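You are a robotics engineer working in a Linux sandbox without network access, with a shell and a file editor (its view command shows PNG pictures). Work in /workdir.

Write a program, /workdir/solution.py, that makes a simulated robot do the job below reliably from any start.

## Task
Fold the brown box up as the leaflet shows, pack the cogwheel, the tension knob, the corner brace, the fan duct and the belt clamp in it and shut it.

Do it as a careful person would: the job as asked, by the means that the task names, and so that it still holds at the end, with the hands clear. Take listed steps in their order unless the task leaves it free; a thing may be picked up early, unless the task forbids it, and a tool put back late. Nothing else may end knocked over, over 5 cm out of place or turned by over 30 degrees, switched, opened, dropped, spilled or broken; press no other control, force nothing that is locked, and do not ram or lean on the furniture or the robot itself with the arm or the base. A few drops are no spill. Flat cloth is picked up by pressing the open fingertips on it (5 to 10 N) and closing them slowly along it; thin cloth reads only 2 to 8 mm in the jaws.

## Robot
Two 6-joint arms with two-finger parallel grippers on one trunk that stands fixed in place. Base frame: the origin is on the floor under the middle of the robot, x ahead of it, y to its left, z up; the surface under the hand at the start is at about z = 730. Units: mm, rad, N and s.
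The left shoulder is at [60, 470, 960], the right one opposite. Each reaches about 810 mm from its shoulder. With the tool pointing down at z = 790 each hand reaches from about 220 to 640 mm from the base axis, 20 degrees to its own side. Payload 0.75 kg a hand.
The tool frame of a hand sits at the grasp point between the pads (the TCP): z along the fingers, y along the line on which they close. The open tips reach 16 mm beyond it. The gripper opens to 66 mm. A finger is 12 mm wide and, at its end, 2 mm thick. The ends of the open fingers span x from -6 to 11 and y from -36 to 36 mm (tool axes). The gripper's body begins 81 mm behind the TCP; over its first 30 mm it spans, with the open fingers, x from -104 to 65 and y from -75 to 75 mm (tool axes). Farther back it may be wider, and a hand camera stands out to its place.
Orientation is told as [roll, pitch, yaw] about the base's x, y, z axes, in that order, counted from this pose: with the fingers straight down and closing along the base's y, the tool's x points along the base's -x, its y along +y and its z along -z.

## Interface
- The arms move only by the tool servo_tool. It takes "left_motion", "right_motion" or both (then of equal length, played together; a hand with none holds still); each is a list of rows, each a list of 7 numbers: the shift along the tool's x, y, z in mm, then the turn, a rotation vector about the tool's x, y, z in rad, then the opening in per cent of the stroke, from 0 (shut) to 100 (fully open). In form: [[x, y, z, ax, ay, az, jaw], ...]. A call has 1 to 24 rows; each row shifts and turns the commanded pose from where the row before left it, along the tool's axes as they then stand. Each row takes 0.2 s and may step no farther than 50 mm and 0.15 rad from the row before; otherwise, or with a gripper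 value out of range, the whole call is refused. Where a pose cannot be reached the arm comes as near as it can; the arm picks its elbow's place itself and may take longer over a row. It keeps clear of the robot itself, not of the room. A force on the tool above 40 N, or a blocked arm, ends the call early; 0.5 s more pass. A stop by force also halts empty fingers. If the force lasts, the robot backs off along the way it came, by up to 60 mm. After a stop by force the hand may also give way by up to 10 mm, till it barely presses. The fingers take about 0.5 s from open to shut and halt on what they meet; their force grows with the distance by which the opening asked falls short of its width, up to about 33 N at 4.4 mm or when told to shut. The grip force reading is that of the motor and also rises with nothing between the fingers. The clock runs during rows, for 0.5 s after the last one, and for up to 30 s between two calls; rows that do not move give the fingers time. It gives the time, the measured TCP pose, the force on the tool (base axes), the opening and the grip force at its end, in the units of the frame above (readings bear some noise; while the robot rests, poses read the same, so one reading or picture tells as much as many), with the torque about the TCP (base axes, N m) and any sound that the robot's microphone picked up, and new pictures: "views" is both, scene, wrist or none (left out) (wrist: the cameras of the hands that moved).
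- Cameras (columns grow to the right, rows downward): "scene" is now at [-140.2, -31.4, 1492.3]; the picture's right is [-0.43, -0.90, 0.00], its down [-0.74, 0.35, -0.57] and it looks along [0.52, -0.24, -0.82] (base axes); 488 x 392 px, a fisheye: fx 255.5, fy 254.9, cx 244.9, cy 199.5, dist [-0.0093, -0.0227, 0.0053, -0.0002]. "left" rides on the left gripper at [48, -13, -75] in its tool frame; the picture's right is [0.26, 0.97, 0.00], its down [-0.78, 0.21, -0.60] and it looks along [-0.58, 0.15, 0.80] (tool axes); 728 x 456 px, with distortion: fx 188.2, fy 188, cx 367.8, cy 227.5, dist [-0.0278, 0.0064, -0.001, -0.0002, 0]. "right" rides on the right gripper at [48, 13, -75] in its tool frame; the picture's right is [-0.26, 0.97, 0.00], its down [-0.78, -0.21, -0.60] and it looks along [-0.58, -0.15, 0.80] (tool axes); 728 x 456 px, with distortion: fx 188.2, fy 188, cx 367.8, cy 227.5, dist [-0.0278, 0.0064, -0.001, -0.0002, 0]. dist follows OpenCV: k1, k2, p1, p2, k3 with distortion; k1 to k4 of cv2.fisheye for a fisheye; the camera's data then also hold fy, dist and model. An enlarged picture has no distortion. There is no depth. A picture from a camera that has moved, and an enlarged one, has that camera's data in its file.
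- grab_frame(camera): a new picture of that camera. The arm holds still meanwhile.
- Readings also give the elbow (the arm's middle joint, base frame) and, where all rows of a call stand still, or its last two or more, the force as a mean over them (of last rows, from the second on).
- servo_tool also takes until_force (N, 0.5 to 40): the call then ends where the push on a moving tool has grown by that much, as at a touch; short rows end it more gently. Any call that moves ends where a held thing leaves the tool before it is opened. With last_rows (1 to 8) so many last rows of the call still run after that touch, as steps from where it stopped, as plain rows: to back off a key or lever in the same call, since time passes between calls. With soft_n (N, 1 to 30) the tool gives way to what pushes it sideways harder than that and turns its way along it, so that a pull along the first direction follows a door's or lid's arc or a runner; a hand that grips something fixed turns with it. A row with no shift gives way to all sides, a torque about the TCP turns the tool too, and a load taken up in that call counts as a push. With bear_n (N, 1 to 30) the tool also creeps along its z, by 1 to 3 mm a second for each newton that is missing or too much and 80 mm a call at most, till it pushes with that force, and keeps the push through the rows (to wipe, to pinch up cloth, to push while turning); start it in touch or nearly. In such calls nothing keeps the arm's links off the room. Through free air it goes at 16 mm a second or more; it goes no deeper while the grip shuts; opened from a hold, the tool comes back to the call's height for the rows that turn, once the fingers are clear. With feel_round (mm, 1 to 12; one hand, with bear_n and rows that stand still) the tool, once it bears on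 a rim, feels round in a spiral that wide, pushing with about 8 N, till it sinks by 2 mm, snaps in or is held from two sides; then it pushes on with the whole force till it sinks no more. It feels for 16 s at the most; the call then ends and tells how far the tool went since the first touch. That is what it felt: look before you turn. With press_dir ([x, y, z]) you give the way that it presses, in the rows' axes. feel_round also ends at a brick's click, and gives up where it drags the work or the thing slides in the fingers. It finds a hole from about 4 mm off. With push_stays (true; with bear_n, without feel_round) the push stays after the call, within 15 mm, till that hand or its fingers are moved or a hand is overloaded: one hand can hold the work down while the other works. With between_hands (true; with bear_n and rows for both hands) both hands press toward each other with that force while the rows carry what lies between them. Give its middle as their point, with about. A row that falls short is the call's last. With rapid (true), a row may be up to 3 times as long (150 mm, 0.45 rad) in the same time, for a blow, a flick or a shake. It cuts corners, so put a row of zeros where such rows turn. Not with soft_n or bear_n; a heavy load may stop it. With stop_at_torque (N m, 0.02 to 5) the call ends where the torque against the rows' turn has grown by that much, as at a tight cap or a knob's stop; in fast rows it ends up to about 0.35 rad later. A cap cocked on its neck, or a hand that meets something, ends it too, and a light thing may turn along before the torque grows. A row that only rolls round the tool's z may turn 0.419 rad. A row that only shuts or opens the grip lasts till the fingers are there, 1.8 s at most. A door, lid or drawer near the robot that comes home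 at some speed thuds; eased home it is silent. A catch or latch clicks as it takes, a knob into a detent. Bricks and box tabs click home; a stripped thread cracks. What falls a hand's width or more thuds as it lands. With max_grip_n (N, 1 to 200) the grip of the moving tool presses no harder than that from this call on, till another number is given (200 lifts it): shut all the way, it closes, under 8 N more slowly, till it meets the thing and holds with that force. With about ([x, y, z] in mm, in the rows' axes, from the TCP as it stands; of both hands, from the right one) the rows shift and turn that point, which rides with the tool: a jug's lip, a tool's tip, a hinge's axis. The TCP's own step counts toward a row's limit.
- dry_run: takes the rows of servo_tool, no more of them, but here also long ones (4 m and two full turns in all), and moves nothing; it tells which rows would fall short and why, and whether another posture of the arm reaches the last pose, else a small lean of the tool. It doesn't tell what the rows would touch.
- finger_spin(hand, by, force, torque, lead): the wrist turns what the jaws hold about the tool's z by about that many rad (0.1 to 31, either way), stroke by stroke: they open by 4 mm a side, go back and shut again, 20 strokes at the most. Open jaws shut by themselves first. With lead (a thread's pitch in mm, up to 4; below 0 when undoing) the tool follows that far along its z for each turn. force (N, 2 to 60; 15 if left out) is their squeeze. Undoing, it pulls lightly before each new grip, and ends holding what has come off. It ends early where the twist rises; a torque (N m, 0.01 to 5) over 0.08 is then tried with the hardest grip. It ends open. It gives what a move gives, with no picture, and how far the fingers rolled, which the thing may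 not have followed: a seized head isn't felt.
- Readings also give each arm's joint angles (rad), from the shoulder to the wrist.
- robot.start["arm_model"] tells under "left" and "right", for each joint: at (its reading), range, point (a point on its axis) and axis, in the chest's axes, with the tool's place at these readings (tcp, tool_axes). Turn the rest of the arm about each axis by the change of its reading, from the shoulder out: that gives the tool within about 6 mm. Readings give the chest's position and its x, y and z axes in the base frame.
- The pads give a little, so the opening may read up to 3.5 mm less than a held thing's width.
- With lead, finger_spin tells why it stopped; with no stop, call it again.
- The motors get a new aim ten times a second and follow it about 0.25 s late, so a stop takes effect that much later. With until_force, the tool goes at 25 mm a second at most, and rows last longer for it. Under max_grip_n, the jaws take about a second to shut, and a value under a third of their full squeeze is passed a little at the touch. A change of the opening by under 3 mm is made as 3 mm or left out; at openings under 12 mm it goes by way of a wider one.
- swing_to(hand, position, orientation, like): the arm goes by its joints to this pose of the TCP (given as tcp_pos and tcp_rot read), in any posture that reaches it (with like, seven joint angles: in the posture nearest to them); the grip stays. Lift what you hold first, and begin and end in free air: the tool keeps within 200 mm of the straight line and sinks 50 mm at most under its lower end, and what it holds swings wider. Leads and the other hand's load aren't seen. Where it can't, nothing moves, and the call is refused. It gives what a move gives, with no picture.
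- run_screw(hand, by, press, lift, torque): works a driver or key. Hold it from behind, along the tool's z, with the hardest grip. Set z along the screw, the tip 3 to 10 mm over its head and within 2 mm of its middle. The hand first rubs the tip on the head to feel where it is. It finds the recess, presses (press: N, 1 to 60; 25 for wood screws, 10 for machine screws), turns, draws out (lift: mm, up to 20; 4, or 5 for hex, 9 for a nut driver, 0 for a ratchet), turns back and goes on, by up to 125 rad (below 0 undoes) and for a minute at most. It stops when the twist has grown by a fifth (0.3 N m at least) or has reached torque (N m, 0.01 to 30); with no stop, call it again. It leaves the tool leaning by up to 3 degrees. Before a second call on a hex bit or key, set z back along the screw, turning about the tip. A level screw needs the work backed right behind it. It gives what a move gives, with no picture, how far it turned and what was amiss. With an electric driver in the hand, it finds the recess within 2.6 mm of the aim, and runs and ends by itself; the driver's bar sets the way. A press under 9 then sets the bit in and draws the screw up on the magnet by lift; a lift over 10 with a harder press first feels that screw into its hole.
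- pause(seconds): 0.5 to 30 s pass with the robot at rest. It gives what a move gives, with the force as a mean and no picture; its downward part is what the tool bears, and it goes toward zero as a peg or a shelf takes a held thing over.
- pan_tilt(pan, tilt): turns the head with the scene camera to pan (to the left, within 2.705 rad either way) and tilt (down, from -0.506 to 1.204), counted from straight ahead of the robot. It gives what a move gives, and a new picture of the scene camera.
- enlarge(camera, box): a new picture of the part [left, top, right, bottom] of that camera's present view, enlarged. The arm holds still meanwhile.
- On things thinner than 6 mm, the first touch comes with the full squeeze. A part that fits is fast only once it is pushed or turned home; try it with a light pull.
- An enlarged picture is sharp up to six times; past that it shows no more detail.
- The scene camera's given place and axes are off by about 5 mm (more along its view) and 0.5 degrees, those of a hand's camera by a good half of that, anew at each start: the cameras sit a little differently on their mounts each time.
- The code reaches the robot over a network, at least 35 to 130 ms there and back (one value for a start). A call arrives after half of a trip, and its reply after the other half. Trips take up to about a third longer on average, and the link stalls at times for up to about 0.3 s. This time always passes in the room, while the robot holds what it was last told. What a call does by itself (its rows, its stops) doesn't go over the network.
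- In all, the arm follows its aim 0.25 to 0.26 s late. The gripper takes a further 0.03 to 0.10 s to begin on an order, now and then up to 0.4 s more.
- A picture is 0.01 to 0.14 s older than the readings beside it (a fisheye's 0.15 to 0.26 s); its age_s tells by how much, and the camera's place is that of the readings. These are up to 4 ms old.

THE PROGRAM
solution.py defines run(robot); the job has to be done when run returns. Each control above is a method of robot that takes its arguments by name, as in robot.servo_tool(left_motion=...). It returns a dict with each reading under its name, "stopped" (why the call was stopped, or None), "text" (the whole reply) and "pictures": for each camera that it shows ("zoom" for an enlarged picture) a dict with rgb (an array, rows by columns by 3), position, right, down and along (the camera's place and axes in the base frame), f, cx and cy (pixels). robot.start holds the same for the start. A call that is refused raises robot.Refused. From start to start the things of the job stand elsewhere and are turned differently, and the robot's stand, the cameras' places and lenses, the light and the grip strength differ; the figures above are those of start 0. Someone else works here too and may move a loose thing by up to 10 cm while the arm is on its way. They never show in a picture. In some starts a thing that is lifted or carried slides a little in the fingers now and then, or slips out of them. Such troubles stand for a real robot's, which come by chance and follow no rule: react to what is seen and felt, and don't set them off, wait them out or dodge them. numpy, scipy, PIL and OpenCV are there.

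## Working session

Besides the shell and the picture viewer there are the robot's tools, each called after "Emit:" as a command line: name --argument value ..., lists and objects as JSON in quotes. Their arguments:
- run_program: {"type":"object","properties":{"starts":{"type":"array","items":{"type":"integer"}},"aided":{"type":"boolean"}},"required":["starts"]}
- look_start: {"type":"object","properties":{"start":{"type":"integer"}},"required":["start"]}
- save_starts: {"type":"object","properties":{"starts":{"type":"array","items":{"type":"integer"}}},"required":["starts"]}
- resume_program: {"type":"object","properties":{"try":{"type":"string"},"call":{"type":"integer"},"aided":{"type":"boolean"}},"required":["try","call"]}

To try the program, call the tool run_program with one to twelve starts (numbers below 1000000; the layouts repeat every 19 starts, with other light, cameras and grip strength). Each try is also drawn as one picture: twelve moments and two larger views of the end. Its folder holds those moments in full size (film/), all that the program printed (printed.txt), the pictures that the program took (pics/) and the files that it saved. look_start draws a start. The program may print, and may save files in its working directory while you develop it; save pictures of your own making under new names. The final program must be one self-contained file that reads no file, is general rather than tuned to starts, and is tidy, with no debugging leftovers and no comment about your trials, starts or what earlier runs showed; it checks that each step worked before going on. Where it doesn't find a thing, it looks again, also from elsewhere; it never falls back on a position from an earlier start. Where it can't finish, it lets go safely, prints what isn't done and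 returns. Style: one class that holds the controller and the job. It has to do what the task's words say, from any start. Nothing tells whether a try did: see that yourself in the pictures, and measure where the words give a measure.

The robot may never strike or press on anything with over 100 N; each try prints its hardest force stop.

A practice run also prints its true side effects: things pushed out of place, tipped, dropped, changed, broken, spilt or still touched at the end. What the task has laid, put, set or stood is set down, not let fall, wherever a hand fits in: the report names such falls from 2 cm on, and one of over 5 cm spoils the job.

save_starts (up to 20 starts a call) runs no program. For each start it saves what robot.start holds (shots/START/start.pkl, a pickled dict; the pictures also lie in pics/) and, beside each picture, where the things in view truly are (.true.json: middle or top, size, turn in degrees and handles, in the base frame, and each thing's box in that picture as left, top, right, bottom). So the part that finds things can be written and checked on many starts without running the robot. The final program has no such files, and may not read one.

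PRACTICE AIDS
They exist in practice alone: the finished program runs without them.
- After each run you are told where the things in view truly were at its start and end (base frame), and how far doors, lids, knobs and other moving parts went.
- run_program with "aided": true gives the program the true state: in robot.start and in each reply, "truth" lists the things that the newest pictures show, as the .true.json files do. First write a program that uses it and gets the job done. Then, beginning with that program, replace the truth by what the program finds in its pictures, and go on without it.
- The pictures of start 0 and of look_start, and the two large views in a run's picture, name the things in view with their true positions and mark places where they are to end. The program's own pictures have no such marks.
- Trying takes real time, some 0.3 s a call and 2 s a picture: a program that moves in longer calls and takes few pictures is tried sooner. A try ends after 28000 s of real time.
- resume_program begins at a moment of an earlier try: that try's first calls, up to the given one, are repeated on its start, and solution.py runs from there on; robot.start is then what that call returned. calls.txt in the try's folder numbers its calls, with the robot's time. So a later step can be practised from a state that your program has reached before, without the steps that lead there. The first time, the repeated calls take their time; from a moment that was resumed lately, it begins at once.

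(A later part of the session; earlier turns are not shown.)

```bash
cd /workdir && cat src/head.py src/match.py
```

```text
"""Folds the flat brown box as its leaflet shows, packs five parts in it and shuts it."""
from itertools import product

import cv2
import numpy as np
from scipy.ndimage import gaussian_filter1d
from scipy.spatial import cKDTree
from scipy.spatial.transform import Rotation

cv2.setNumThreads(1)

# ---- the robot (mm, rad; joints: waist, shoulder, elbow, forearm roll, wrist pitch, wrist roll)
HANDS = ("right", "left")
SIDE = {"right": 1, "left": -1}
UPPER_ARM, ELBOW_KINK, FOREARM, HAND_LENGTH = 305.85, 0.196, 300.0, 200.0
JOINT_LOW = np.array([-3.05, -1.81, 0.3, -3.05, -1.83, -3.05])
JOINT_HIGH = np.array([3.05, 1.22, 3.1, 3.05, 2.19, 3.05])
JOINT_STIFFNESS = np.array([120.0, 200, 230, 50, 50, 20])     # N m / rad
DOWN = np.diag([-1.0, 1.0, -1.0])
STROKE, TIP = 66.0, 16.0
TABLE = 730.0
PLATE_EDGE, PLATE_TOP = 190.0, 840.0                          # the robot's own mounting plate, with a margin
LEAFLET_FOOT = 535.0                                          # a leaning leaflet may stand from here on
HAND_HULL = np.array([(x, y, z) for x in (-35, 27) for y in (-78, 78) for z in (-72, -105)]
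                     + [(58, 0, -70), (-107, 20, -88), (-107, -20, -88), (-107, 0, -130)], float)
OPEN_FINGER = np.array([(x, y, 18) for x in (-8, 14) for y in (31, 39)] + [(x, y, -40) for x in (-30, 27) for y in (31, 80)], float)
X, Y, Z = np.eye(3)
DEG = np.pi / 180

# ---- the blank, lying flat: x across it, y toward the front wall, z up from the table
CARD = 3.0


def both_sides(name, parent, hinge, axis, outline):
    """The far (+x) panel and its mirror image, the near (-x) one."""
    return {name + s: (parent + s if parent == "side" else parent, (k * hinge[0], hinge[1]),
                       (axis[0], k * axis[1]), [(k * x, y) for x, y in outline])
            for s, k in (("+", 1), ("-", -1))}


def across(*half):
    return list(half) + [(-x, y) for x, y in reversed(half)]


# name: (parent, point on the crease, axis of the fold, outline)
PANELS = {
    "base": (None, (0, 0), (1, 0), across((86.5, -81.5), (86.5, 81.5))),
    **both_sides("side", "base", (86.5, 0), (0, -1), [(86.5, -78), (131.5, -78), (131.5, 78.3), (86.5, 78.3)]),
    **both_sides("front ear", "side", (0, 78.3), (1, 0),
                 [(89.5, 78.3), (129.5, 78.3), (129.5, 118), (120, 137), (89.5, 137)]),
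    **both_sides("back ear", "side", (0, -78), (-1, 0),
                 [(89.5, -78), (129.5, -78), (129.5, -109.5), (120, -130), (89.5, -130)]),
    "front": ("base", (0, 81.5), (1, 0), across((87, 81.5), (87, 126.6))),
    "top": ("front", (0, 126.6), (1, 0), across((84, 126.6), (84, 133.4))),
    "inner": ("top", (0, 133.4), (1, 0),
              across((83.5, 133.4), (80.5, 176), (64, 176), (62, 179.5), (32, 179.5), (30, 176))),
    "back": ("base", (0, -81.5), (-1, 0), across((87, -81.5), (87, -127))),
    "lid": ("back", (0, -127), (-1, 0), across((82, -127), (82, -279))),
    **both_sides("wing", "lid", (82, 0), (0, -1),
                 [(82, -132), (95, -140), (107, -153), (118.5, -172), (118.5, -257), (82, -270)]),
    "flap": ("lid", (0, -279), (-1, 0), across((77, -279), (66, -315))),
}
# the panels that are lifted from the table: the middle of the crease and the length to the free edge
FLAPS = {"side+": ((86.5, 0), 45), "side-": ((-86.5, 0), 45), "wing+": ((82, -215), 36.5),
         "wing-": ((-82, -215), 36.5), "flap": ((0, -279), 36), "inner": ((0, 130), 46)}
# the dark creases, slits and slots of the flat blank: (from, to, width)
DARK_LINES = [((-25, 81.5), (25, 81.5), 5), ((-84, -81.5), (84, -81.5), 5), ((-80, 130), (80, 130), 11),
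              ((-80, -126.3), (80, -126.3), 6), ((-76, -278), (76, -278), 5)] + [
    ((k * a[0], a[1]), (k * b[0], b[1]), w) for k in (1, -1) for a, b, w in (
        ((86.5, -76), (86.5, 76), 5), ((90, 78.4), (129, 78.4), 5), ((90, -78), (129, -78), 5),
        ((81.6, -134), (81.6, -268), 5), ((88.3, 80), (88.3, 126), 2.5), ((88.3, -80), (88.3, -126), 2.5),
        ((31, 75.2), (64, 75.2), 3.5))]

# the point to look at for each panel, and the way out of the box there
LOOKOUTS = {"side": ((128, 0), (1, 0)), "wing": ((115, -215), (1, 0)), "flap": ((0, -312), (0, -1)),
            "front ear": ((0, 120), (0, 1)), "back ear": ((0, -120), (0, -1)), "inner": ((0, 165), (0, 1)),
            "base": ((0, -100), (0, -1)), "lid": ((0, 85), (0, 1))}
# where the box is slid to, so that the arms reach what they work on: (x, y) of its middle
NEAR_EDGE_SPOT, EAR_SPOT, FRONT_SPOT, PACKING_SPOT = (390, -162), (365, -185), (335, -130), (335, -10)
PLACES_IN_BOX = [(48, -32), (-48, -32), (48, 26), (-48, 26), (0, -3)]


# ---- the parts
def prism(outline, height):
    return [(x, y, z) for x, y in outline for z in (0, height)]


def disc(radius, height):
    return prism([(radius * np.cos(a), radius * np.sin(a)) for a in np.arange(24) * 15 * DEG], height)


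# name: (colour as shares of red, green and blue, with the wood's as white; corners;
#        grips as (x, y, heading of the closing line, width))
PARTS = {
    "cogwheel": ((0.10, 0.27, 0.63), disc(20.5, 11) + disc(8, 17), [(0, 0, a, 40) for a in range(0, 180, 15)]),
    "tension knob": ((0.64, 0.16, 0.21), disc(17, 17), [(0, 0, a, 33) for a in range(0, 180, 15)]),
    "corner brace": ((0.19, 0.47, 0.34), prism([(-20, -20), (20, -20), (20, -12), (-12, 20), (-20, 20)], 18),
                     [(0, -15, 0, 40), (-15, 0, 90, 40)]),
    "fan duct": ((0.57, 0.34, 0.09), prism([(-19, -20), (19, -20), (19, 1), (11, 20), (-11, 20), (-19, 1)], 17),
                 [(0, -8, 0, 38), (0, 0, 90, 40)]),
    "belt clamp": ((0.42, 0.44, 0.14), prism(across((21, -12), (21, 12)), 17), [(0, 0, 90, 24), (0, 0, 0, 42)]),
}
WOOD, GREY = (0.333, 0.333, 0.333), (0.24, 0.31, 0.45)
PART_GRIP = 20


class Unfinished(Exception):
    """A step could not be done."""


class Stopped(Exception):
    """A motion was cut short, or can't be made."""


def vec(*v):
    return np.array(v, float)


def unit(v):
    return v / np.linalg.norm(v, axis=-1, keepdims=True)


def turn(v):
    """The rotation matrix of a rotation vector."""
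    return cv2.Rodrigues(np.asarray(v, float))[0]


def rotvec(R):
    return Rotation.from_matrix(R).as_rotvec()


def frame(R=None, p=(0, 0, 0)):
    T = np.eye(4)
    T[:3, 3] = p
    if R is not None:
        T[:3, :3] = R
    return T


def apply(T, points):
    return np.asarray(points, float) @ T[:3, :3].T + T[:3, 3]


def about(point, v):
    """The motion that turns by the rotation vector v about a point."""
    R = turn(v)
    return frame(R, point - R @ point)


def blend(A, B, s):
    return frame(A[:3, :3] @ turn(s * rotvec(A[:3, :3].T @ B[:3, :3])), A[:3, 3] + s * (B[:3, 3] - A[:3, 3]))


def on_table(x, y, yaw=0.0):
    return frame(turn(Z * yaw), (x, y, TABLE))


def raised(T, height):
    return frame(p=Z * height) @ T


def shoulder(hand):
    return vec(60, -470 * SIDE[hand], 960)


def chain(hand, q):
    """The tool's pose, and each joint's axis and a point on it."""
    s, root = SIDE[hand], shoulder(hand)
    waist = turn(Z * s * q[0])
    elbow = root + waist @ vec(np.sin(q[1] + ELBOW_KINK), 0, np.cos(q[1] + ELBOW_KINK)) * UPPER_ARM
    fore = waist @ turn(Y * (q[1] + q[2]))
    wrist = elbow + fore[:, 2] * FOREARM
    rolled = fore @ turn(Z * s * q[3])
    R = rolled @ turn(Y * q[4]) @ turn(Z * s * q[5])
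    axes = np.array([s * Z, waist[:, 1], waist[:, 1], s * fore[:, 2], rolled[:, 1], s * R[:, 2]])
    return frame(R, wrist + R[:, 2] * HAND_LENGTH), axes, np.array([root, root, elbow, wrist, wrist, wrist])


def solve_joints(hand, T, like):
    """The joint angles for a tool pose that lie nearest to `like`, or None beyond reach."""
    s = SIDE[hand]
    w = T[:3, 3] - T[:3, 2] * HAND_LENGTH - shoulder(hand)
    c = (w @ w - UPPER_ARM ** 2 - FOREARM ** 2) / (2 * UPPER_ARM * FOREARM)
    if abs(c) > 1:
        return None
    waist, bend = np.arctan2(w[1], w[0]), np.arccos(c)
    lift = np.arctan2(np.hypot(w[0], w[1]), w[2]) - np.arctan2(FOREARM * np.sin(bend), UPPER_ARM + FOREARM * c)
    M = (turn(Z * waist) @ turn(Y * (lift + bend))).T @ T[:3, :3]
    options = []
    for k in (1, -1):
        q = vec(s * waist, lift - ELBOW_KINK, bend + ELBOW_KINK, s * np.arctan2(k * M[1, 2], k * M[0, 2]),
                k * np.arccos(np.clip(M[2, 2], -1, 1)), s * np.arctan2(k * M[2, 1], -k * M[2, 0]))
        options.append(q)
    return min(options, key=lambda q: abs(q[3] - like[3]) + abs(q[4] - like[4]))


def gravity(hand, q):
    """The torque (N m) that the arm's weight puts on each joint."""
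    T, axes, at = chain(hand, q)
    load = np.zeros(6)
    for mass, centre, last in ((0.8, (at[0] + at[2]) / 2, 2), (0.7, (at[2] + at[3]) / 2, 3),
                               (0.9, at[3] + T[:3, 2] * 80, 5)):
        arm = centre - at[:last]
        load[:last] += mass * 9.81e-3 * (arm[:, 0] * axes[:last, 1] - arm[:, 1] * axes[:last, 0])
    return load


def tool_pose(tip, along, closing, style=(1, 0)):
    """The pose with the point between the fingertips at `tip`, the fingers `along` and closing as told.

    A style rolls the hand half round (-1) and tilts it about the closing line."""
    flip, tilt = style
    z = unit(np.asarray(along, float))
    y = unit(closing - z * (closing @ z))
    R = turn(y * tilt) @ np.array([np.cross(flip * y, z), flip * y, z]).T
    return frame(R, tip - z * 6 * abs(np.sin(tilt)) - R[:, 2] * TIP)


def panel_frames(angles):
    """Each panel's motion from the flat blank, for the given crease angles."""
    frames = {"base": np.eye(4)}
    for name, (parent, point, axis, _) in PANELS.items():
        if parent:
            frames[name] = frames[parent] @ about(vec(*point, CARD / 2), vec(*axis, 0) * angles.get(name, 0))
    return frames


def front_angles(front, fold):
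    """The three creases of the front; of a fold over the wall's top, the first crease takes the most."""
    top = min(0.85 * fold, np.pi / 2)
    return {"front": front, "top": top, "inner": fold - top}


def underside(radius, angle):
    """The point (x, z) on the outer face of a flap, this far from its crease."""
    return vec(radius * np.cos(angle) + CARD / 2 * np.sin(angle), CARD / 2 * (1 - np.cos(angle)) + radius * np.sin(angle))


def camera_pose(picture):
    u, _, vt = np.linalg.svd(np.array([picture["right"], picture["down"], picture["along"]], float).T)
    return frame(u @ vt, picture["position"])


def project(picture, pose, points):
    """The pixels of points for a camera at `pose`; points out of its field land far outside."""
    c = (np.asarray(points, float) - pose[:3, 3]) @ pose[:3, :3]
    depth = np.maximum(c[..., 2], 1e-3)
    x, y = c[..., 0] / depth, c[..., 1] / depth
    r2 = np.clip(x * x + y * y, 1e-12, 9)
    k = picture.get("dist")
    if picture.get("model") == "radial":
        g = 1 + r2 * (k[0] + r2 * (k[1] + r2 * k[4]))
        x, y = x * g + 2 * k[2] * x * y + k[3] * (r2 + 2 * x * x), y * g + k[2] * (r2 + 2 * y * y) + 2 * k[3] * x * y
    elif picture.get("model") == "fisheye":
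        t = np.arctan(np.sqrt(r2))
        g = t * (1 + k[0] * t ** 2 + k[1] * t ** 4 + k[2] * t ** 6 + k[3] * t ** 8) / np.sqrt(r2)
        x, y = x * g, y * g
    pixels = np.stack([x * picture["f"] + picture["cx"], y * picture.get("fy", picture["f"]) + picture["cy"]], -1)
    return np.where((r2 < 9)[..., None], pixels, -1e4)


def sample(image, pixels):
    flat = pixels.reshape(len(pixels), -1, 2).astype(np.float32)
    return cv2.remap(image, flat, None, cv2.INTER_LINEAR).reshape(pixels.shape[:-1] + image.shape[2:])


def brown_shades(picture):
    """The log brightness of a picture, and where it shows card or wood."""
    rgb = picture["rgb"].astype(np.float32)
    r, g, b = rgb.transpose(2, 0, 1)
    grey = rgb.mean(2)
    brown = ((r > b * 1.15) & (r < g * 1.55) & (r > g) & (grey > 45)).astype(np.uint8)
    brown = cv2.erode(cv2.morphologyEx(brown, cv2.MORPH_CLOSE, np.ones((7, 7))), np.ones((5, 5)))
    return np.log(grey + 5), brown.astype(np.float32)


def table_grid(low, high, step, height):
    x, y = np.meshgrid(*(np.arange(a, b, step) for a, b in zip(low, high)), indexing="ij")
    return np.stack([x, y, np.full_like(x, TABLE + height, float)], -1)


def colour_map(view, grid, dimmest=0.55):
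    """What each point of a grid looks like: a part (by its number), wood (5) or anything else (6)."""
    picture = view[0]
    wood = np.median(picture["rgb"][brown_shades(picture)[1] > 0], axis=0)
    rgb = sample(np.float32(picture["rgb"] / wood), project(*view, grid))
    shares = rgb / (rgb.sum(2, keepdims=True) + 1e-6)
    colours = [part[0] for part in PARTS.values()] + [WOOD, GREY]
    nearest = np.argmin([((shares - np.float32(c)) ** 2).sum(2) for c in colours], axis=0)
    return np.where(rgb.mean(2) > np.where(nearest == 5, dimmest, 0.17), nearest, 6)


def blobs(mask, grid, least):
    """The outlines, on the grid's plane, of the patches of a mask that cover at least so many square mm."""
    mask = cv2.morphologyEx(np.uint8(mask), cv2.MORPH_OPEN, np.ones((3, 3)))
    mask = cv2.morphologyEx(mask, cv2.MORPH_CLOSE, np.ones((5, 5)))
    cell = (grid[1, 0, 0] - grid[0, 0, 0]) ** 2
    return [grid[c[:, 0, 1], c[:, 0, 0], :2] for c in cv2.findContours(mask, cv2.RETR_EXTERNAL, cv2.CHAIN_APPROX_SIMPLE)[0]
            if cv2.contourArea(c) * cell > least]


def fit_part(corners, outline, view):
    """The misfit (mm) and the pose of a part whose silhouette on the table has that outline."""
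    eye = view[1][:3, 3]
    blur = 1.3 * np.linalg.norm(eye - (*outline[0], TABLE)) / view[0]["f"]
    ways = np.array([turn(Z * a)[:2, 0] for a in np.arange(36) * 10 * DEG])
    yaws = np.arange(0, 360, 2) * DEG
    turned = np.array([corners @ turn(Z * a).T for a in yaws])
    scale = ((eye[2] - TABLE) / (eye[2] - TABLE - turned[..., 2]))[..., None]
    seen, at = (outline @ ways.T).max(0) + blur, np.tile(outline.mean(0), (len(yaws), 1))
    for _ in range(4):
        misfit = seen - ((eye[:2] + (turned[..., :2] + at[:, None] - eye[:2]) * scale) @ ways.T).max(1)
        at += misfit @ ways * 2 / len(ways) / scale.mean()
    misfit = np.sqrt((misfit ** 2).mean(1))
    best = misfit.argmin()
    return misfit[best], on_table(*at[best], yaws[best])


def depth_in(polygon, point):
    """How far a point lies inside a polygon; below zero outside."""
    return cv2.pointPolygonTest(polygon, (float(point[0]), float(point[1])), True)


def blank_faces():
    """The faces of the flat blank as (panel, corners, normal, darkness, layer)."""
    outlines = {name: np.float32(panel[3]) for name, panel in PANELS.items()}
    faces = []
    for name, ring in outlines.items():
        faces += [(name, [(x, y, z) for x, y in ring], normal, 0, 0) for z, normal in ((CARD, Z), (0, -Z))]
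        for a, b in zip(ring, np.roll(ring, -1, axis=0)):
            normal = np.cross(unit(vec(*(b - a), 0)), Z) * np.sign(cv2.contourArea(ring, oriented=True))
            if all(depth_in(other, (a + b) / 2 + 0.7 * normal[:2]) < 0 for other in outlines.values()):
                faces.append((name, [(*a, 0), (*b, 0), (*b, CARD), (*a, CARD)], normal, P_FLUTE if abs(normal[0]) > 0.5 else P_PLAIN, 0))
    for a, b, width in DARK_LINES:
        a, b = vec(*a, CARD), vec(*b, CARD)
        half = np.cross(unit(b - a), Z) * (width - 1) / 2
        faces += [(name, [a - half, b - half, b + half, a + half], Z, P_CREASE if width > 4 else P_SLOT, 2)
                  for name, ring in outlines.items() if width > 3 and depth_in(ring, (a + b) / 2) > -1]
    return faces


def paint_box(sight, box, angles):
    """The contrasts that the box would show in a top view."""
    eye, low, step, seen, _ = sight
    frames, layers = panel_frames(angles), []
    for name, flat, normals, darkness, layer, cuts in MESH:
        T = box @ frames[name]
        corners, normals = apply(T, flat), normals @ T[:3, :3].T
        corners[:, 2] = np.maximum(corners[:, 2], TABLE + flat[:, 2])
        height = np.add.reduceat(corners[:, 2] - TABLE, cuts[:-1]) / np.diff(cuts)
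        spots = eye[:2] + (corners[:, :2] - eye[:2]) * (eye[2] - TABLE) / np.maximum(eye[2] - corners[:, 2:], 30)
        darkness = darkness + P_TILT * np.minimum(1 - normals[:, 2], 1.3)
        layers += [(height[i] + layer[i], spots[cuts[i]:cuts[i + 1]], darkness[i])
                   for i in np.flatnonzero((normals * (eye - corners[cuts[:-1]])).sum(1) > 0)]
        if 1.5 < height[1] < P_HI:
            layers.append((1, corners[cuts[1]:cuts[2], :2], P_SHADOW * np.exp(-height[1] / P_FADE)))
    image = np.full(seen.shape, 250, np.uint8)
    for _, spots, darkness in sorted(layers, key=lambda entry: entry[0]):
        cv2.fillPoly(image, [np.int32((spots - low)[:, ::-1] * 16 / step + 0.5)], 250 - 200 * darkness, cv2.LINE_AA, 4)
    return contrasts(np.float32(image) / 200)


def contrasts(shades):
    fine = cv2.GaussianBlur(shades, (7, 7), P_S1)
    fine -= cv2.blur(cv2.blur(fine, (P_B, P_B)), (P_B, P_B))
    return fine / (np.abs(fine) + P_T)


def top_view(view, points, margin, step):
    """A view laid out on the table's plane round some points: (eye, corner, step, where card or wood shows, contrasts)."""
    low, high = points[:, :2].min(0) - margin, points[:, :2].max(0) + margin
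    grid = table_grid(low, high, step, 0)
    foreign = cv2.morphologyEx(np.uint8(colour_map(view, grid, 0.03) != 5), cv2.MORPH_OPEN, np.ones((5, 5)))
    seen = np.float32(1 - cv2.dilate(foreign, np.ones((13, 13))))
    return view[1][:3, 3], low, step, seen, contrasts(sample(brown_shades(view[0])[0], project(*view, grid))) * seen


def likeness(sights, box, angles):
    """How well the box, standing and folded thus, explains the top views."""
    total = 0.0
    for sight in sights:
        painted = paint_box(sight, box, angles)
        total += np.vdot(painted, sight[4] - P_L * painted * sight[3]) * sight[2] ** 2
    return total


def make_mesh():
    faces, mesh = blank_faces(), []
    for name in PANELS:
        _, corners, normals, darkness, layer = zip(*(face for face in faces if face[0] == name))
        mesh.append((name, np.concatenate(corners), np.array(normals), np.array(darkness), layer, np.cumsum([0, *map(len, corners)])))
    return mesh


P_FLUTE, P_PLAIN, P_CREASE, P_SLOT, P_TILT, P_SHADOW, P_FADE = 0.25, 0.1, 0.07, 0.3, 0.3, 0.9, 20
P_HI=18
P_S1, P_B, P_T, P_L = 1.0, 9, 0.04, 0.3
MESH = make_mesh()
```

```bash
cd /workdir && cat src/ctl.py src/see.py
```

```text
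class BoxPacker:
    """The controller of both arms and the job."""

    def __init__(self, robot):
        self.robot = robot
        self.now = robot.start
        self.rng = np.random.default_rng(0)
        self.errors = {h: np.zeros(18) for h in HANDS}     # joint zeros, camera mount, arm mount
        self.scene_error = np.eye(4)
        self.aim = {h: self.joints(h) for h in HANDS}      # joint readings wanted
        self.sent = {}                                     # tool poses commanded
        self.unsure = set()                                # hands whose command a stop has reset
        self.way = {h: np.zeros(6) for h in HANDS}         # the way each joint last moved, -1 to 1
        self.gap = {h: STROKE for h in HANDS}
        self.grip = {h: 200 for h in HANDS}
        self.push = {h: np.zeros(3) for h in HANDS}        # the force that each fingertip is to exert
        self.plain = dict(robot.start["pictures"])         # an unenlarged picture of each camera
        self.in_tool = {h: self.camera_in_tool(h, self.plain[h]) for h in HANDS}
        self.clicks = 0
        self.box = np.eye(4)
        self.angles = dict.fromkeys(PANELS, 0.0)
        self.parts = {}                                    # name: (pose, grips)
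        self.clutter = np.zeros((0, 3))                    # (x, y, colour) of all that lies on the table
        self.others = np.zeros((0, 3))                     # the same of the things that aren't part of the job

    # ---- the arms

    def joints(self, hand):
        return np.array(self.now[hand + "_joint angles"], float)[[0, 1, 3, 4, 5, 6]]

    def mount(self, hand):
        e = self.errors[hand]
        return frame(p=e[12:15]) @ about(shoulder(hand), e[15:])

    def pose_at(self, hand, q):
        """Where the tool truly is at these joint readings."""
        return self.mount(hand) @ chain(hand, q + self.errors[hand][:6])[0]

    def pose(self, hand):
        return self.pose_at(hand, self.joints(hand))

    def joints_for(self, hand, T, like=vec(0, 0, 0, 0, 1, 0)):
        """The joint readings at which the tool truly is at T, or None if the arm can't get there."""
        zeros = self.errors[hand][:6]
        q = solve_joints(hand, np.linalg.inv(self.mount(hand)) @ T, like)
        if q is None or (q - zeros < JOINT_LOW + 0.03).any() or (q - zeros > JOINT_HIGH - 0.03).any():
            return None
        return q - zeros

    def command(self, hand, q, way):
        """The pose to ask for so that the soft joints, moving that way, come to rest at q."""
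        load = gravity(hand, q)
        sag = vec(0, 0.005 + 0.0028 * load[1], 0.005, 0.0115 * load[3] - 0.001, 0.0128 * load[4], 0)
        friction = vec(0.0025, 0.0087 + 0.0014 * abs(load[1]), 0.0076, 0.0015, 0.002, 0.0025)
        return chain(hand, q - sag + way * friction)[0]

    def strained(self, hand, q, push):
        """The joint angles to aim for so that the fingertips, held at q, exert that force."""
        T, axes, at = chain(hand, q)
        return q + np.cross(axes, apply(T, Z * TIP) - at) @ push / 1000 / JOINT_STIFFNESS

    def swing(self, hand, q):
        """Goes to q through free air; this also tells for certain what pose is commanded."""
        self.way[hand] = np.clip((q - self.joints(hand)) / 0.01, -1, 1)
        T = self.command(hand, q, self.way[hand])
        angles = Rotation.from_matrix(T[:3, :3] @ DOWN).as_euler("xyz")
        self.now = self.robot.swing_to(hand=hand, position=T[:3, 3].tolist(), orientation=angles.tolist(),
                                       like=np.insert(q, 2, 0).tolist())
        self.aim[hand], self.sent[hand], self.push[hand] = q, T, np.zeros(3)
        self.unsure.discard(hand)

    def play(self, tracks, grip=200, **options):
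        """Plays {hand: [(joints, gap, push), ...]}, one entry for each 0.2 s, squeezing with `grip` N at most."""
        if any(self.grip[h] != grip for h in tracks):
            options["max_grip_n"] = grip
            self.grip.update(dict.fromkeys(tracks, grip))
        count = max(map(len, tracks.values()))
        rows = {h: [] for h in tracks}
        for i in range(count):
            steps, parts = {}, 1
            for h, track in tracks.items():
                q, gap, push = track[min(i, len(track) - 1)]
                goal = self.strained(h, q, push)
                self.way[h] = np.clip(self.way[h] + (goal - self.strained(h, self.aim[h], self.push[h])) / 0.002, -1, 1)
                T = self.command(h, goal, self.way[h] * max(0, 1 - np.linalg.norm(push) / 10))
                step = np.linalg.inv(self.sent[h]) @ T
                parts = max(parts, int(np.linalg.norm(step[:3, 3]) / 49) + 1,
                            int(np.linalg.norm(rotvec(step[:3, :3])) / 0.148) + 1)
                steps[h] = step
                self.aim[h], self.sent[h], self.gap[h], self.push[h] = q, T, gap, push
            for h, step in steps.items():
                for k in range(parts):
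                    part = np.linalg.inv(blend(np.eye(4), step, k / parts)) @ blend(np.eye(4), step, (k + 1) / parts)
                    rows[h].append([*part[:3, 3].tolist(), *rotvec(part[:3, :3]).tolist(),
                                    float(np.clip(100 * self.gap[h] / STROKE, 0, 100))])
        total = len(next(iter(rows.values())))
        for first in range(0, total, 24):
            self.now = self.robot.servo_tool(**{h + "_motion": r[first:first + 24] for h, r in rows.items()}, **options)
            self.clicks += self.now["text"].partition("heard:")[2].partition("\n")[0].count("click")
            if self.now["stopped"] or "out of reach" in self.now["text"]:
                for h in tracks:
                    self.aim[h], self.way[h], self.push[h] = self.joints(h), np.zeros(6), np.zeros(3)
                    self.sent[h] = self.command(h, self.aim[h], self.way[h])
                    self.unsure.add(h)
                raise Stopped(self.now["stopped"] or "out of reach")

    def track(self, hand, waypoints, speed):
        """Joint steps along straight lines through [(pose, gap[, push]), ...] at `speed` mm/s."""
        q, gap, push = self.aim[hand], self.gap[hand], self.push[hand]
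        T, steps = self.pose_at(hand, q), []
        for goal, new_gap, *force in waypoints:
            new_gap, new_push = gap if new_gap is None else new_gap, force[0] if force else np.zeros(3)
            length = max(np.linalg.norm(goal[:3, 3] - T[:3, 3]), abs(new_gap - gap) / 2,
                         np.linalg.norm(new_push - push) * speed / 40,
                         np.linalg.norm(rotvec(T[:3, :3].T @ goal[:3, :3])) * max(80, speed * 1.5))
            n = max(1, int(np.ceil(length / (0.2 * speed) - 0.05)))
            for i in range(1, n + 1):
                last, q = q, self.joints_for(hand, blend(T, goal, i / n), q)
                if q is None:
                    raise Stopped(f"the {hand} arm does not reach")
                parts = int(abs(q - last).max() / 0.2) + 1
                steps += [(last + (q - last) * k / parts, new_gap and gap + (new_gap - gap) * i / n, push + (new_push - push) * i / n)
                          for k in range(1, parts + 1)]
            T, gap, push = goal, new_gap, new_push
        return steps

    def move(self, hand, waypoints, speed=150, rest=0, **options):
        steps = self.track(hand, waypoints, speed)
        self.play({hand: steps + steps[-1:] * rest}, **options)

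    def travel(self, hand, T, gap=None, **options):
        """Goes to T by turning the joints evenly."""
        if hand in self.unsure:
            self.swing(hand, self.aim[hand])
        start, goal = self.aim[hand], self.joints_for(hand, T)
        if goal is None:
            raise Stopped(f"the {hand} arm does not reach")
        poses = [chain(hand, start + (goal - start) * s)[0] for s in np.linspace(0, 1, 9)]
        n = int(8 * max(max(np.linalg.norm(a[:3, 3] - b[:3, 3]) / 42, np.linalg.norm(rotvec(a[:3, :3].T @ b[:3, :3])) / 0.135)
                        for a, b in zip(poses, poses[1:]))) + 1
        gap = self.gap[hand] if gap is None else gap
        self.play({hand: [(start + (goal - start) * min(i / n, 1), gap, np.zeros(3)) for i in range(1, n + 2)]}, **options)

    def park_pose(self, hand):
        return frame(DOWN, (330, -400 * SIDE[hand], 1030))

    def park(self):
        """Lifts the hands clear of the box and takes them out of the scene camera's view."""
        for hand in HANDS:
            T = self.pose_at(hand, self.aim[hand])
            if np.linalg.norm(T[:3, 3] - self.park_pose(hand)[:3, 3]) > 40:
                for height in np.arange(TABLE + 110 - T[2, 3], 10, -20):
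                    if self.joints_for(hand, raised(T, height)) is not None:
                        self.move(hand, [(raised(T, height), None)])
                        break
                self.travel(hand, self.park_pose(hand), STROKE)

    def strain_of(self, hand, poses, wrist=0.4, floor=8):
        """How awkward a path is for the arm: near its limits or a straight wrist, near the table or what stands round it."""
        q, cost = vec(0, 0, 0, 0, 1, 0), 0
        for T in poses:
            last, q = q, self.joints_for(hand, T, q)
            if q is None or (T is not poses[0] and abs(q - last).max() > 2.2):
                return np.inf
            x, _, z = apply(T, HAND_HULL).T
            joints = 8 * max(wrist - q[4], 0) + 8 * max(0.6 - q[2], 0) + 4 * max(abs(q[5]) - 2.5, 0) + 0.03 * abs(q[5])
            room = max(np.minimum(PLATE_EDGE - x, PLATE_TOP - z).max(), TABLE + floor - z.min(), 0)
            leaflet = max((x - 0.7 * (z - TABLE)).max() - LEAFLET_FOOT, 0)
            cost = max(cost, joints + 0.2 * room + 0.003 * leaflet)
        return cost

    def easiest(self, hand, path, tilts=(0, 10, -10, 20, -20, 30, -30), wrist=0.4):
        """The style (half roll of the hand, tilt about its closing line) in which path(style) suits the arm best."""
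        styles = [(flip, tilt * DEG) for tilt in tilts for flip in (1, -1)]
        costs = [self.strain_of(hand, path(style), wrist) + abs(style[1]) for style in styles]
        if min(costs) == np.inf:
            raise Stopped(f"the {hand} arm does not reach")
        return styles[np.argmin(costs)]

    def back_off(self, hand):
        """Lets go of whatever the fingers hold and draws them out."""
        self.gap[hand] = gap = min(max(self.now[hand + "_width"] + 6, 16), STROKE)
        T = self.pose(hand)
        for _ in range(3):
            try:
                self.move(hand, [(T @ frame(p=(0, 0, -6)), gap), (frame(p=(0, 0, 35)) @ T @ frame(p=(0, 0, -30)), gap)], 80)
                return
            except Stopped:
                pass

    def attempt(self, step, *args):
        """Runs a step and tells whether it ran to its end; if not, the hands let go."""
        try:
            step(*args)
            return True
        except (Stopped, self.robot.Refused):
            for hand in HANDS:
                if self.pose(hand)[2, 3] < TABLE + 250:
                    self.back_off(hand)
            return False

    # ---- the cameras

    def camera_in_tool(self, hand, picture):
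        return np.linalg.inv(chain(hand, self.joints(hand))[0]) @ camera_pose(picture)

    def hand_camera(self, hand, in_tool):
        """Where a camera that is said to sit at `in_tool` truly is."""
        e = self.errors[hand]
        return self.pose(hand) @ frame(turn(e[9:12]) @ in_tool[:3, :3], in_tool[:3, 3] + e[6:9])

    def view(self, camera, points):
        """An enlarged picture that holds the points, and where its camera truly is."""
        plain = self.plain[camera]
        size = vec(*plain["rgb"].shape[1::-1])
        pose = self.scene_error @ camera_pose(plain) if camera == "scene" else self.hand_camera(camera, self.in_tool[camera])
        pixels = np.clip(project(plain, pose, points), 0, size)
        middle, half = (pixels.max(0) + pixels.min(0)) / 2, np.maximum(np.ptp(pixels, axis=0) / 2 + 2, 30)
        if camera == "scene":
            half = half.max()
        box = np.r_[np.maximum(middle - half, 0), np.minimum(middle + half, size)]
        picture = self.robot.enlarge(camera=camera, box=[int(v) for v in box])["pictures"]["zoom"]
        if camera == "scene":
            return picture, self.scene_error @ camera_pose(picture)
        pose, rgb = self.hand_camera(camera, self.camera_in_tool(camera, picture)), np.array(picture["rgb"])
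        for k in (1, -1):
            finger = project(picture, pose, apply(self.pose(camera), OPEN_FINGER * (1, k, 1)))
            cv2.fillConvexPoly(rgb, cv2.convexHull(np.int32(finger)), 0)
        return {**picture, "rgb": rgb}, pose

    def search(self, profiles, offsets, J, spread, start, rounds=14, wide=True):
        """The parameters at which most line pieces meet a peak of their profiles (cross-entropy search)."""
        rows, step = np.arange(len(profiles)), offsets[1] - offsets[0]
        sharp = np.maximum(profiles, 0)
        blurred = gaussian_filter1d(sharp, 3, axis=1) * 1.5
        mean, cov = np.zeros(len(spread)), np.diag(spread ** 2) * (1 if wide else 0.1)
        for k in range(rounds):
            table = blurred if wide and k < 6 else sharp
            tried = self.rng.multivariate_normal(mean, cov, 5000 if wide and k < 3 else 800)
            at = np.clip((tried @ J.T - offsets[0]) / step, 0, len(offsets) - 1.001)
            low = at.astype(int)
            score = (table[rows, low] + (at - low) * (table[rows, low + 1] - table[rows, low])).sum(1)
            best = tried[np.argsort(0.25 * (((tried + start) / spread) ** 2).sum(1) - score)[:60]]
            mean, cov = best.mean(0), np.cov(best.T) + 0.1 * cov
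        at = np.clip(np.round((J @ mean - offsets[0]) / step).astype(int), 0, len(offsets) - 1)
        return mean, profiles[rows, at]

    def place_camera(self, picture, pose, spread):
        """Fits a camera's pose to the dark lines of the flat blank; gives it with its information matrix."""
        shades, brown = brown_shades(picture)
        ends = []
        for a, b, width in DARK_LINES:
            cuts = np.linspace(vec(*a, CARD), vec(*b, CARD), max(1, round(np.hypot(*np.subtract(a, b)) / 22)) + 1)
            ends += [(p, q, width) for p, q in zip(cuts, cuts[1:])]
        A, B = (apply(self.box, [e[i] for e in ends]) for i in (0, 1))
        widths, middle, along = np.array([e[2] for e in ends]), (A + B) / 2, unit(B - A)
        moved = np.zeros(6)
        for reach in (34, 20, 18):
            sight = middle - pose[:3, 3]
            normal = unit(np.cross(along, sight))
            offsets = np.arange(-reach, reach + 0.1, 0.5)
            points = (A[:, None, None] + (B - A)[:, None, None] * np.linspace(0.05, 0.95, 12)[:, None]
                      + normal[:, None, None] * offsets[:, None, None])
            pixels = project(picture, pose, points)
            light, seen = sample(shades, pixels).mean(2), sample(brown, pixels).min(2)
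            sigma = 2 * np.maximum(widths * np.abs((normal * np.cross(along, Z)).sum(1)) / 2.2,
                                   0.8 * np.linalg.norm(sight, axis=1) / picture["f"])
            profiles = np.array([np.tanh(gaussian_filter1d(g, s, order=2, mode="nearest") * s * s / 0.03)
                                 * (gaussian_filter1d(v, 1.2 * s, mode="nearest") > 0.97)
                                 for g, v, s in zip(light, seen, sigma)])
            J = -np.c_[normal, np.cross(sight, normal)]
            step, scores = self.search(profiles, offsets, J, spread, moved, wide=reach > 30)
            moved += step
            pose = frame(turn(step[3:]) @ pose[:3, :3], pose[:3, 3] + step[:3])
        good = scores > 0.2
        if good.sum() < 20 or good.sum() < 0.8 * (scores != 0).sum():
            return None
        return pose, J[good].T @ J[good] / 0.6 ** 2

    def find_blank(self):
        """Finds the flat blank by matching its dark lines in a top view of the table."""
        low, high, step = vec(100, -680), vec(700, 260), 2.0
        picture, pose = self.view("scene", [vec(x, y, TABLE) for x in (210, 620) for y in (-600, 150)])
        pixels = project(picture, pose, table_grid(low, high, step, CARD))
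        light, seen = (sample(image, pixels) for image in brown_shades(picture))
        seen = cv2.erode(seen, np.ones((9, 9))) > 0.9
        dark = (np.tanh((cv2.GaussianBlur(light, (0, 0), 3) - cv2.GaussianBlur(light, (0, 0), 1)) / 0.02) * seen)
        dark, best = np.float32(dark), []
        for yaw in np.radians(np.arange(-180, 180, 1.5)):
            lines, R = np.zeros((321, 321), np.float32), turn(Z * yaw)[:2, :2]
            for a, b, _ in DARK_LINES:
                cv2.line(lines, *(tuple(int(v) for v in (R @ p / step + 160)[::-1] * 16) for p in (a, b)), 1, 1, shift=4)
            lines = cv2.GaussianBlur(lines, (0, 0), 1) - cv2.GaussianBlur(lines, (0, 0), 3)
            match = cv2.filter2D(dark, -1, lines, borderType=cv2.BORDER_CONSTANT)
            best.append((match.max(), yaw, np.unravel_index(match.argmax(), match.shape)))
        _, yaw, cell = max(best)
        self.box = frame(turn(Z * yaw), (*(low + step * np.array(cell)), TABLE))
        fit = self.place_camera(picture, pose, vec(3, 3, 3, 0.005, 0.005, 0.02))
        return fit and (np.linalg.inv(self.box) @ fit[0], fit[1], camera_pose(picture))

    def calibrate(self, scene_fit):
        """Looks at the blank from several postures and works out the errors of both arms and all cameras."""
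        views = []
        for hand in HANDS:
            for offset, lean, heading, roll in (
                    ((0, 10, 190), 0.25, 0.0, 0.0), ((-30, 50, 120), 0.55, -0.7, -0.5), ((20, -20, 130), 0.2, 0.8, -1.3),
                    ((30, 40, 110), 0.5, 0.7, -0.8), ((10, 0, 150), 0.0, 0.0, -0.2), ((-20, 30, 110), 0.1, 0.0, 1.0),
                    ((0, 60, 150), 0.4, -0.3, 1.9)):
                T = self.viewpoint(hand, offset, lean, heading, roll)
                if T is None:
                    continue
                self.travel(hand, T, STROKE, views="wrist")
                picture = self.now["pictures"][hand]
                in_tool = self.camera_in_tool(hand, picture)
                fit = self.place_camera(picture, self.hand_camera(hand, in_tool), vec(7, 7, 5, 0.04, 0.04, 0.04))
                if fit:
                    views.append((hand, self.joints(hand), in_tool, np.linalg.inv(self.box) @ fit[0], fit[1]))
                    self.adjust(views, scene_fit)
            self.move(hand, [(frame(p=(0, 0, 60)) @ self.pose_at(hand, self.aim[hand]), None)])
            self.travel(hand, self.park_pose(hand))
        if min(sum(v[0] == h for v in views) for h in HANDS) < 4:
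            raise Unfinished("the hands' cameras did not make out the blank")

    def viewpoint(self, hand, offset, lean, heading, roll):
        """A pose over the blank, leaning away from the arm's shoulder, drawn in till the arm reaches it."""
        s = SIDE[hand]
        tip = self.box[:3, 3] + offset
        tip[0] = np.clip(tip[0], 310, 420)
        for _ in range(12):
            out = unit((tip - shoulder(hand)) * (1, 1, 0))
            R = turn(np.cross(turn(Z * s * heading) @ out, Z) * lean) @ turn(Z * s * roll) @ DOWN
            q = self.joints_for(hand, frame(R, tip))
            if q is not None and q[2] > 0.7 and q[4] > 0.3:
                return frame(R, tip)
            tip = tip - out * 15 * (q is None or q[2] <= 0.7)
            lean += 0.04 if q is None or q[2] <= 0.7 else -0.08
        return None

    def adjust(self, views, scene_fit):
        """Least squares over all views for the arms' errors, the scene camera's error and the blank's place."""
        one_arm = [0.02, 0.01, 0.01, 0.04, 0.04, 0.04] + [3] * 3 + [0.006] * 3 + [3] * 3 + [0.005] * 3
        spread = np.array(one_arm * 2 + [5] * 3 + [0.009] * 3 + [50, 50, 0.3])
        box, scene = self.box, scene_fit[2]

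        def unpack(x):
            self.errors = {"right": x[:18], "left": x[18:36]}
            self.scene_error = frame(p=x[36:39]) @ about(scene[:3, 3], x[39:42])
            self.box = frame(turn(Z * x[44]) @ box[:3, :3], box[:3, 3] + (x[42], x[43], 0))

        def weight(information):
            noise = np.linalg.inv(information + np.diag(vec(9, 9, 9, 0.05, 0.05, 0.05) ** -2))
            return np.linalg.cholesky(np.linalg.inv(noise + np.diag(vec(0.3, 0.3, 0.3, 1e-3, 1e-3, 1e-3) ** 2))).T

        def misfit(x):
            unpack(x)
            pairs = [(self.scene_error @ scene, scene_fit[0])]
            for hand, q, in_tool, seen, _ in views:
                e = self.errors[hand]
                pairs.append((self.pose_at(hand, q) @ frame(turn(e[9:12]) @ in_tool[:3, :3], in_tool[:3, 3] + e[6:9]), seen))
            out = []
            for (held, seen), w in zip(pairs, weights):
                seen = self.box @ seen
                r = w @ np.r_[seen[:3, 3] - held[:3, 3], cv2.Rodrigues(seen[:3, :3] @ held[:3, :3].T)[0].ravel()]
                out.append(r / (1 + r @ r / 30) ** 0.25)
            return np.concatenate(out + [x / spread])

        weights = [weight(scene_fit[1])] + [weight(v[4]) for v in views]
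        x = np.zeros(len(spread))
        x[:36] = np.r_[self.errors["right"], self.errors["left"]]
        for _ in range(4):
            r = misfit(x)
            J = np.array([(misfit(x + d * 1e-3) - r) / 1e-3 for d in np.diag(spread)]).T
            x = x - np.linalg.lstsq(J, r, rcond=None)[0] * spread
        self.misfit = misfit(x)

    def prepare(self):
        for hand in HANDS:
            self.swing(hand, self.joints_for(hand, self.park_pose(hand)))
        self.now = self.robot.pan_tilt(pan=-0.2, tilt=0.95)
        self.plain["scene"] = self.now["pictures"]["scene"]
        scene_fit = self.find_blank()
        if not scene_fit:
            raise Unfinished("the flat box was not found")
        self.calibrate(scene_fit)
```

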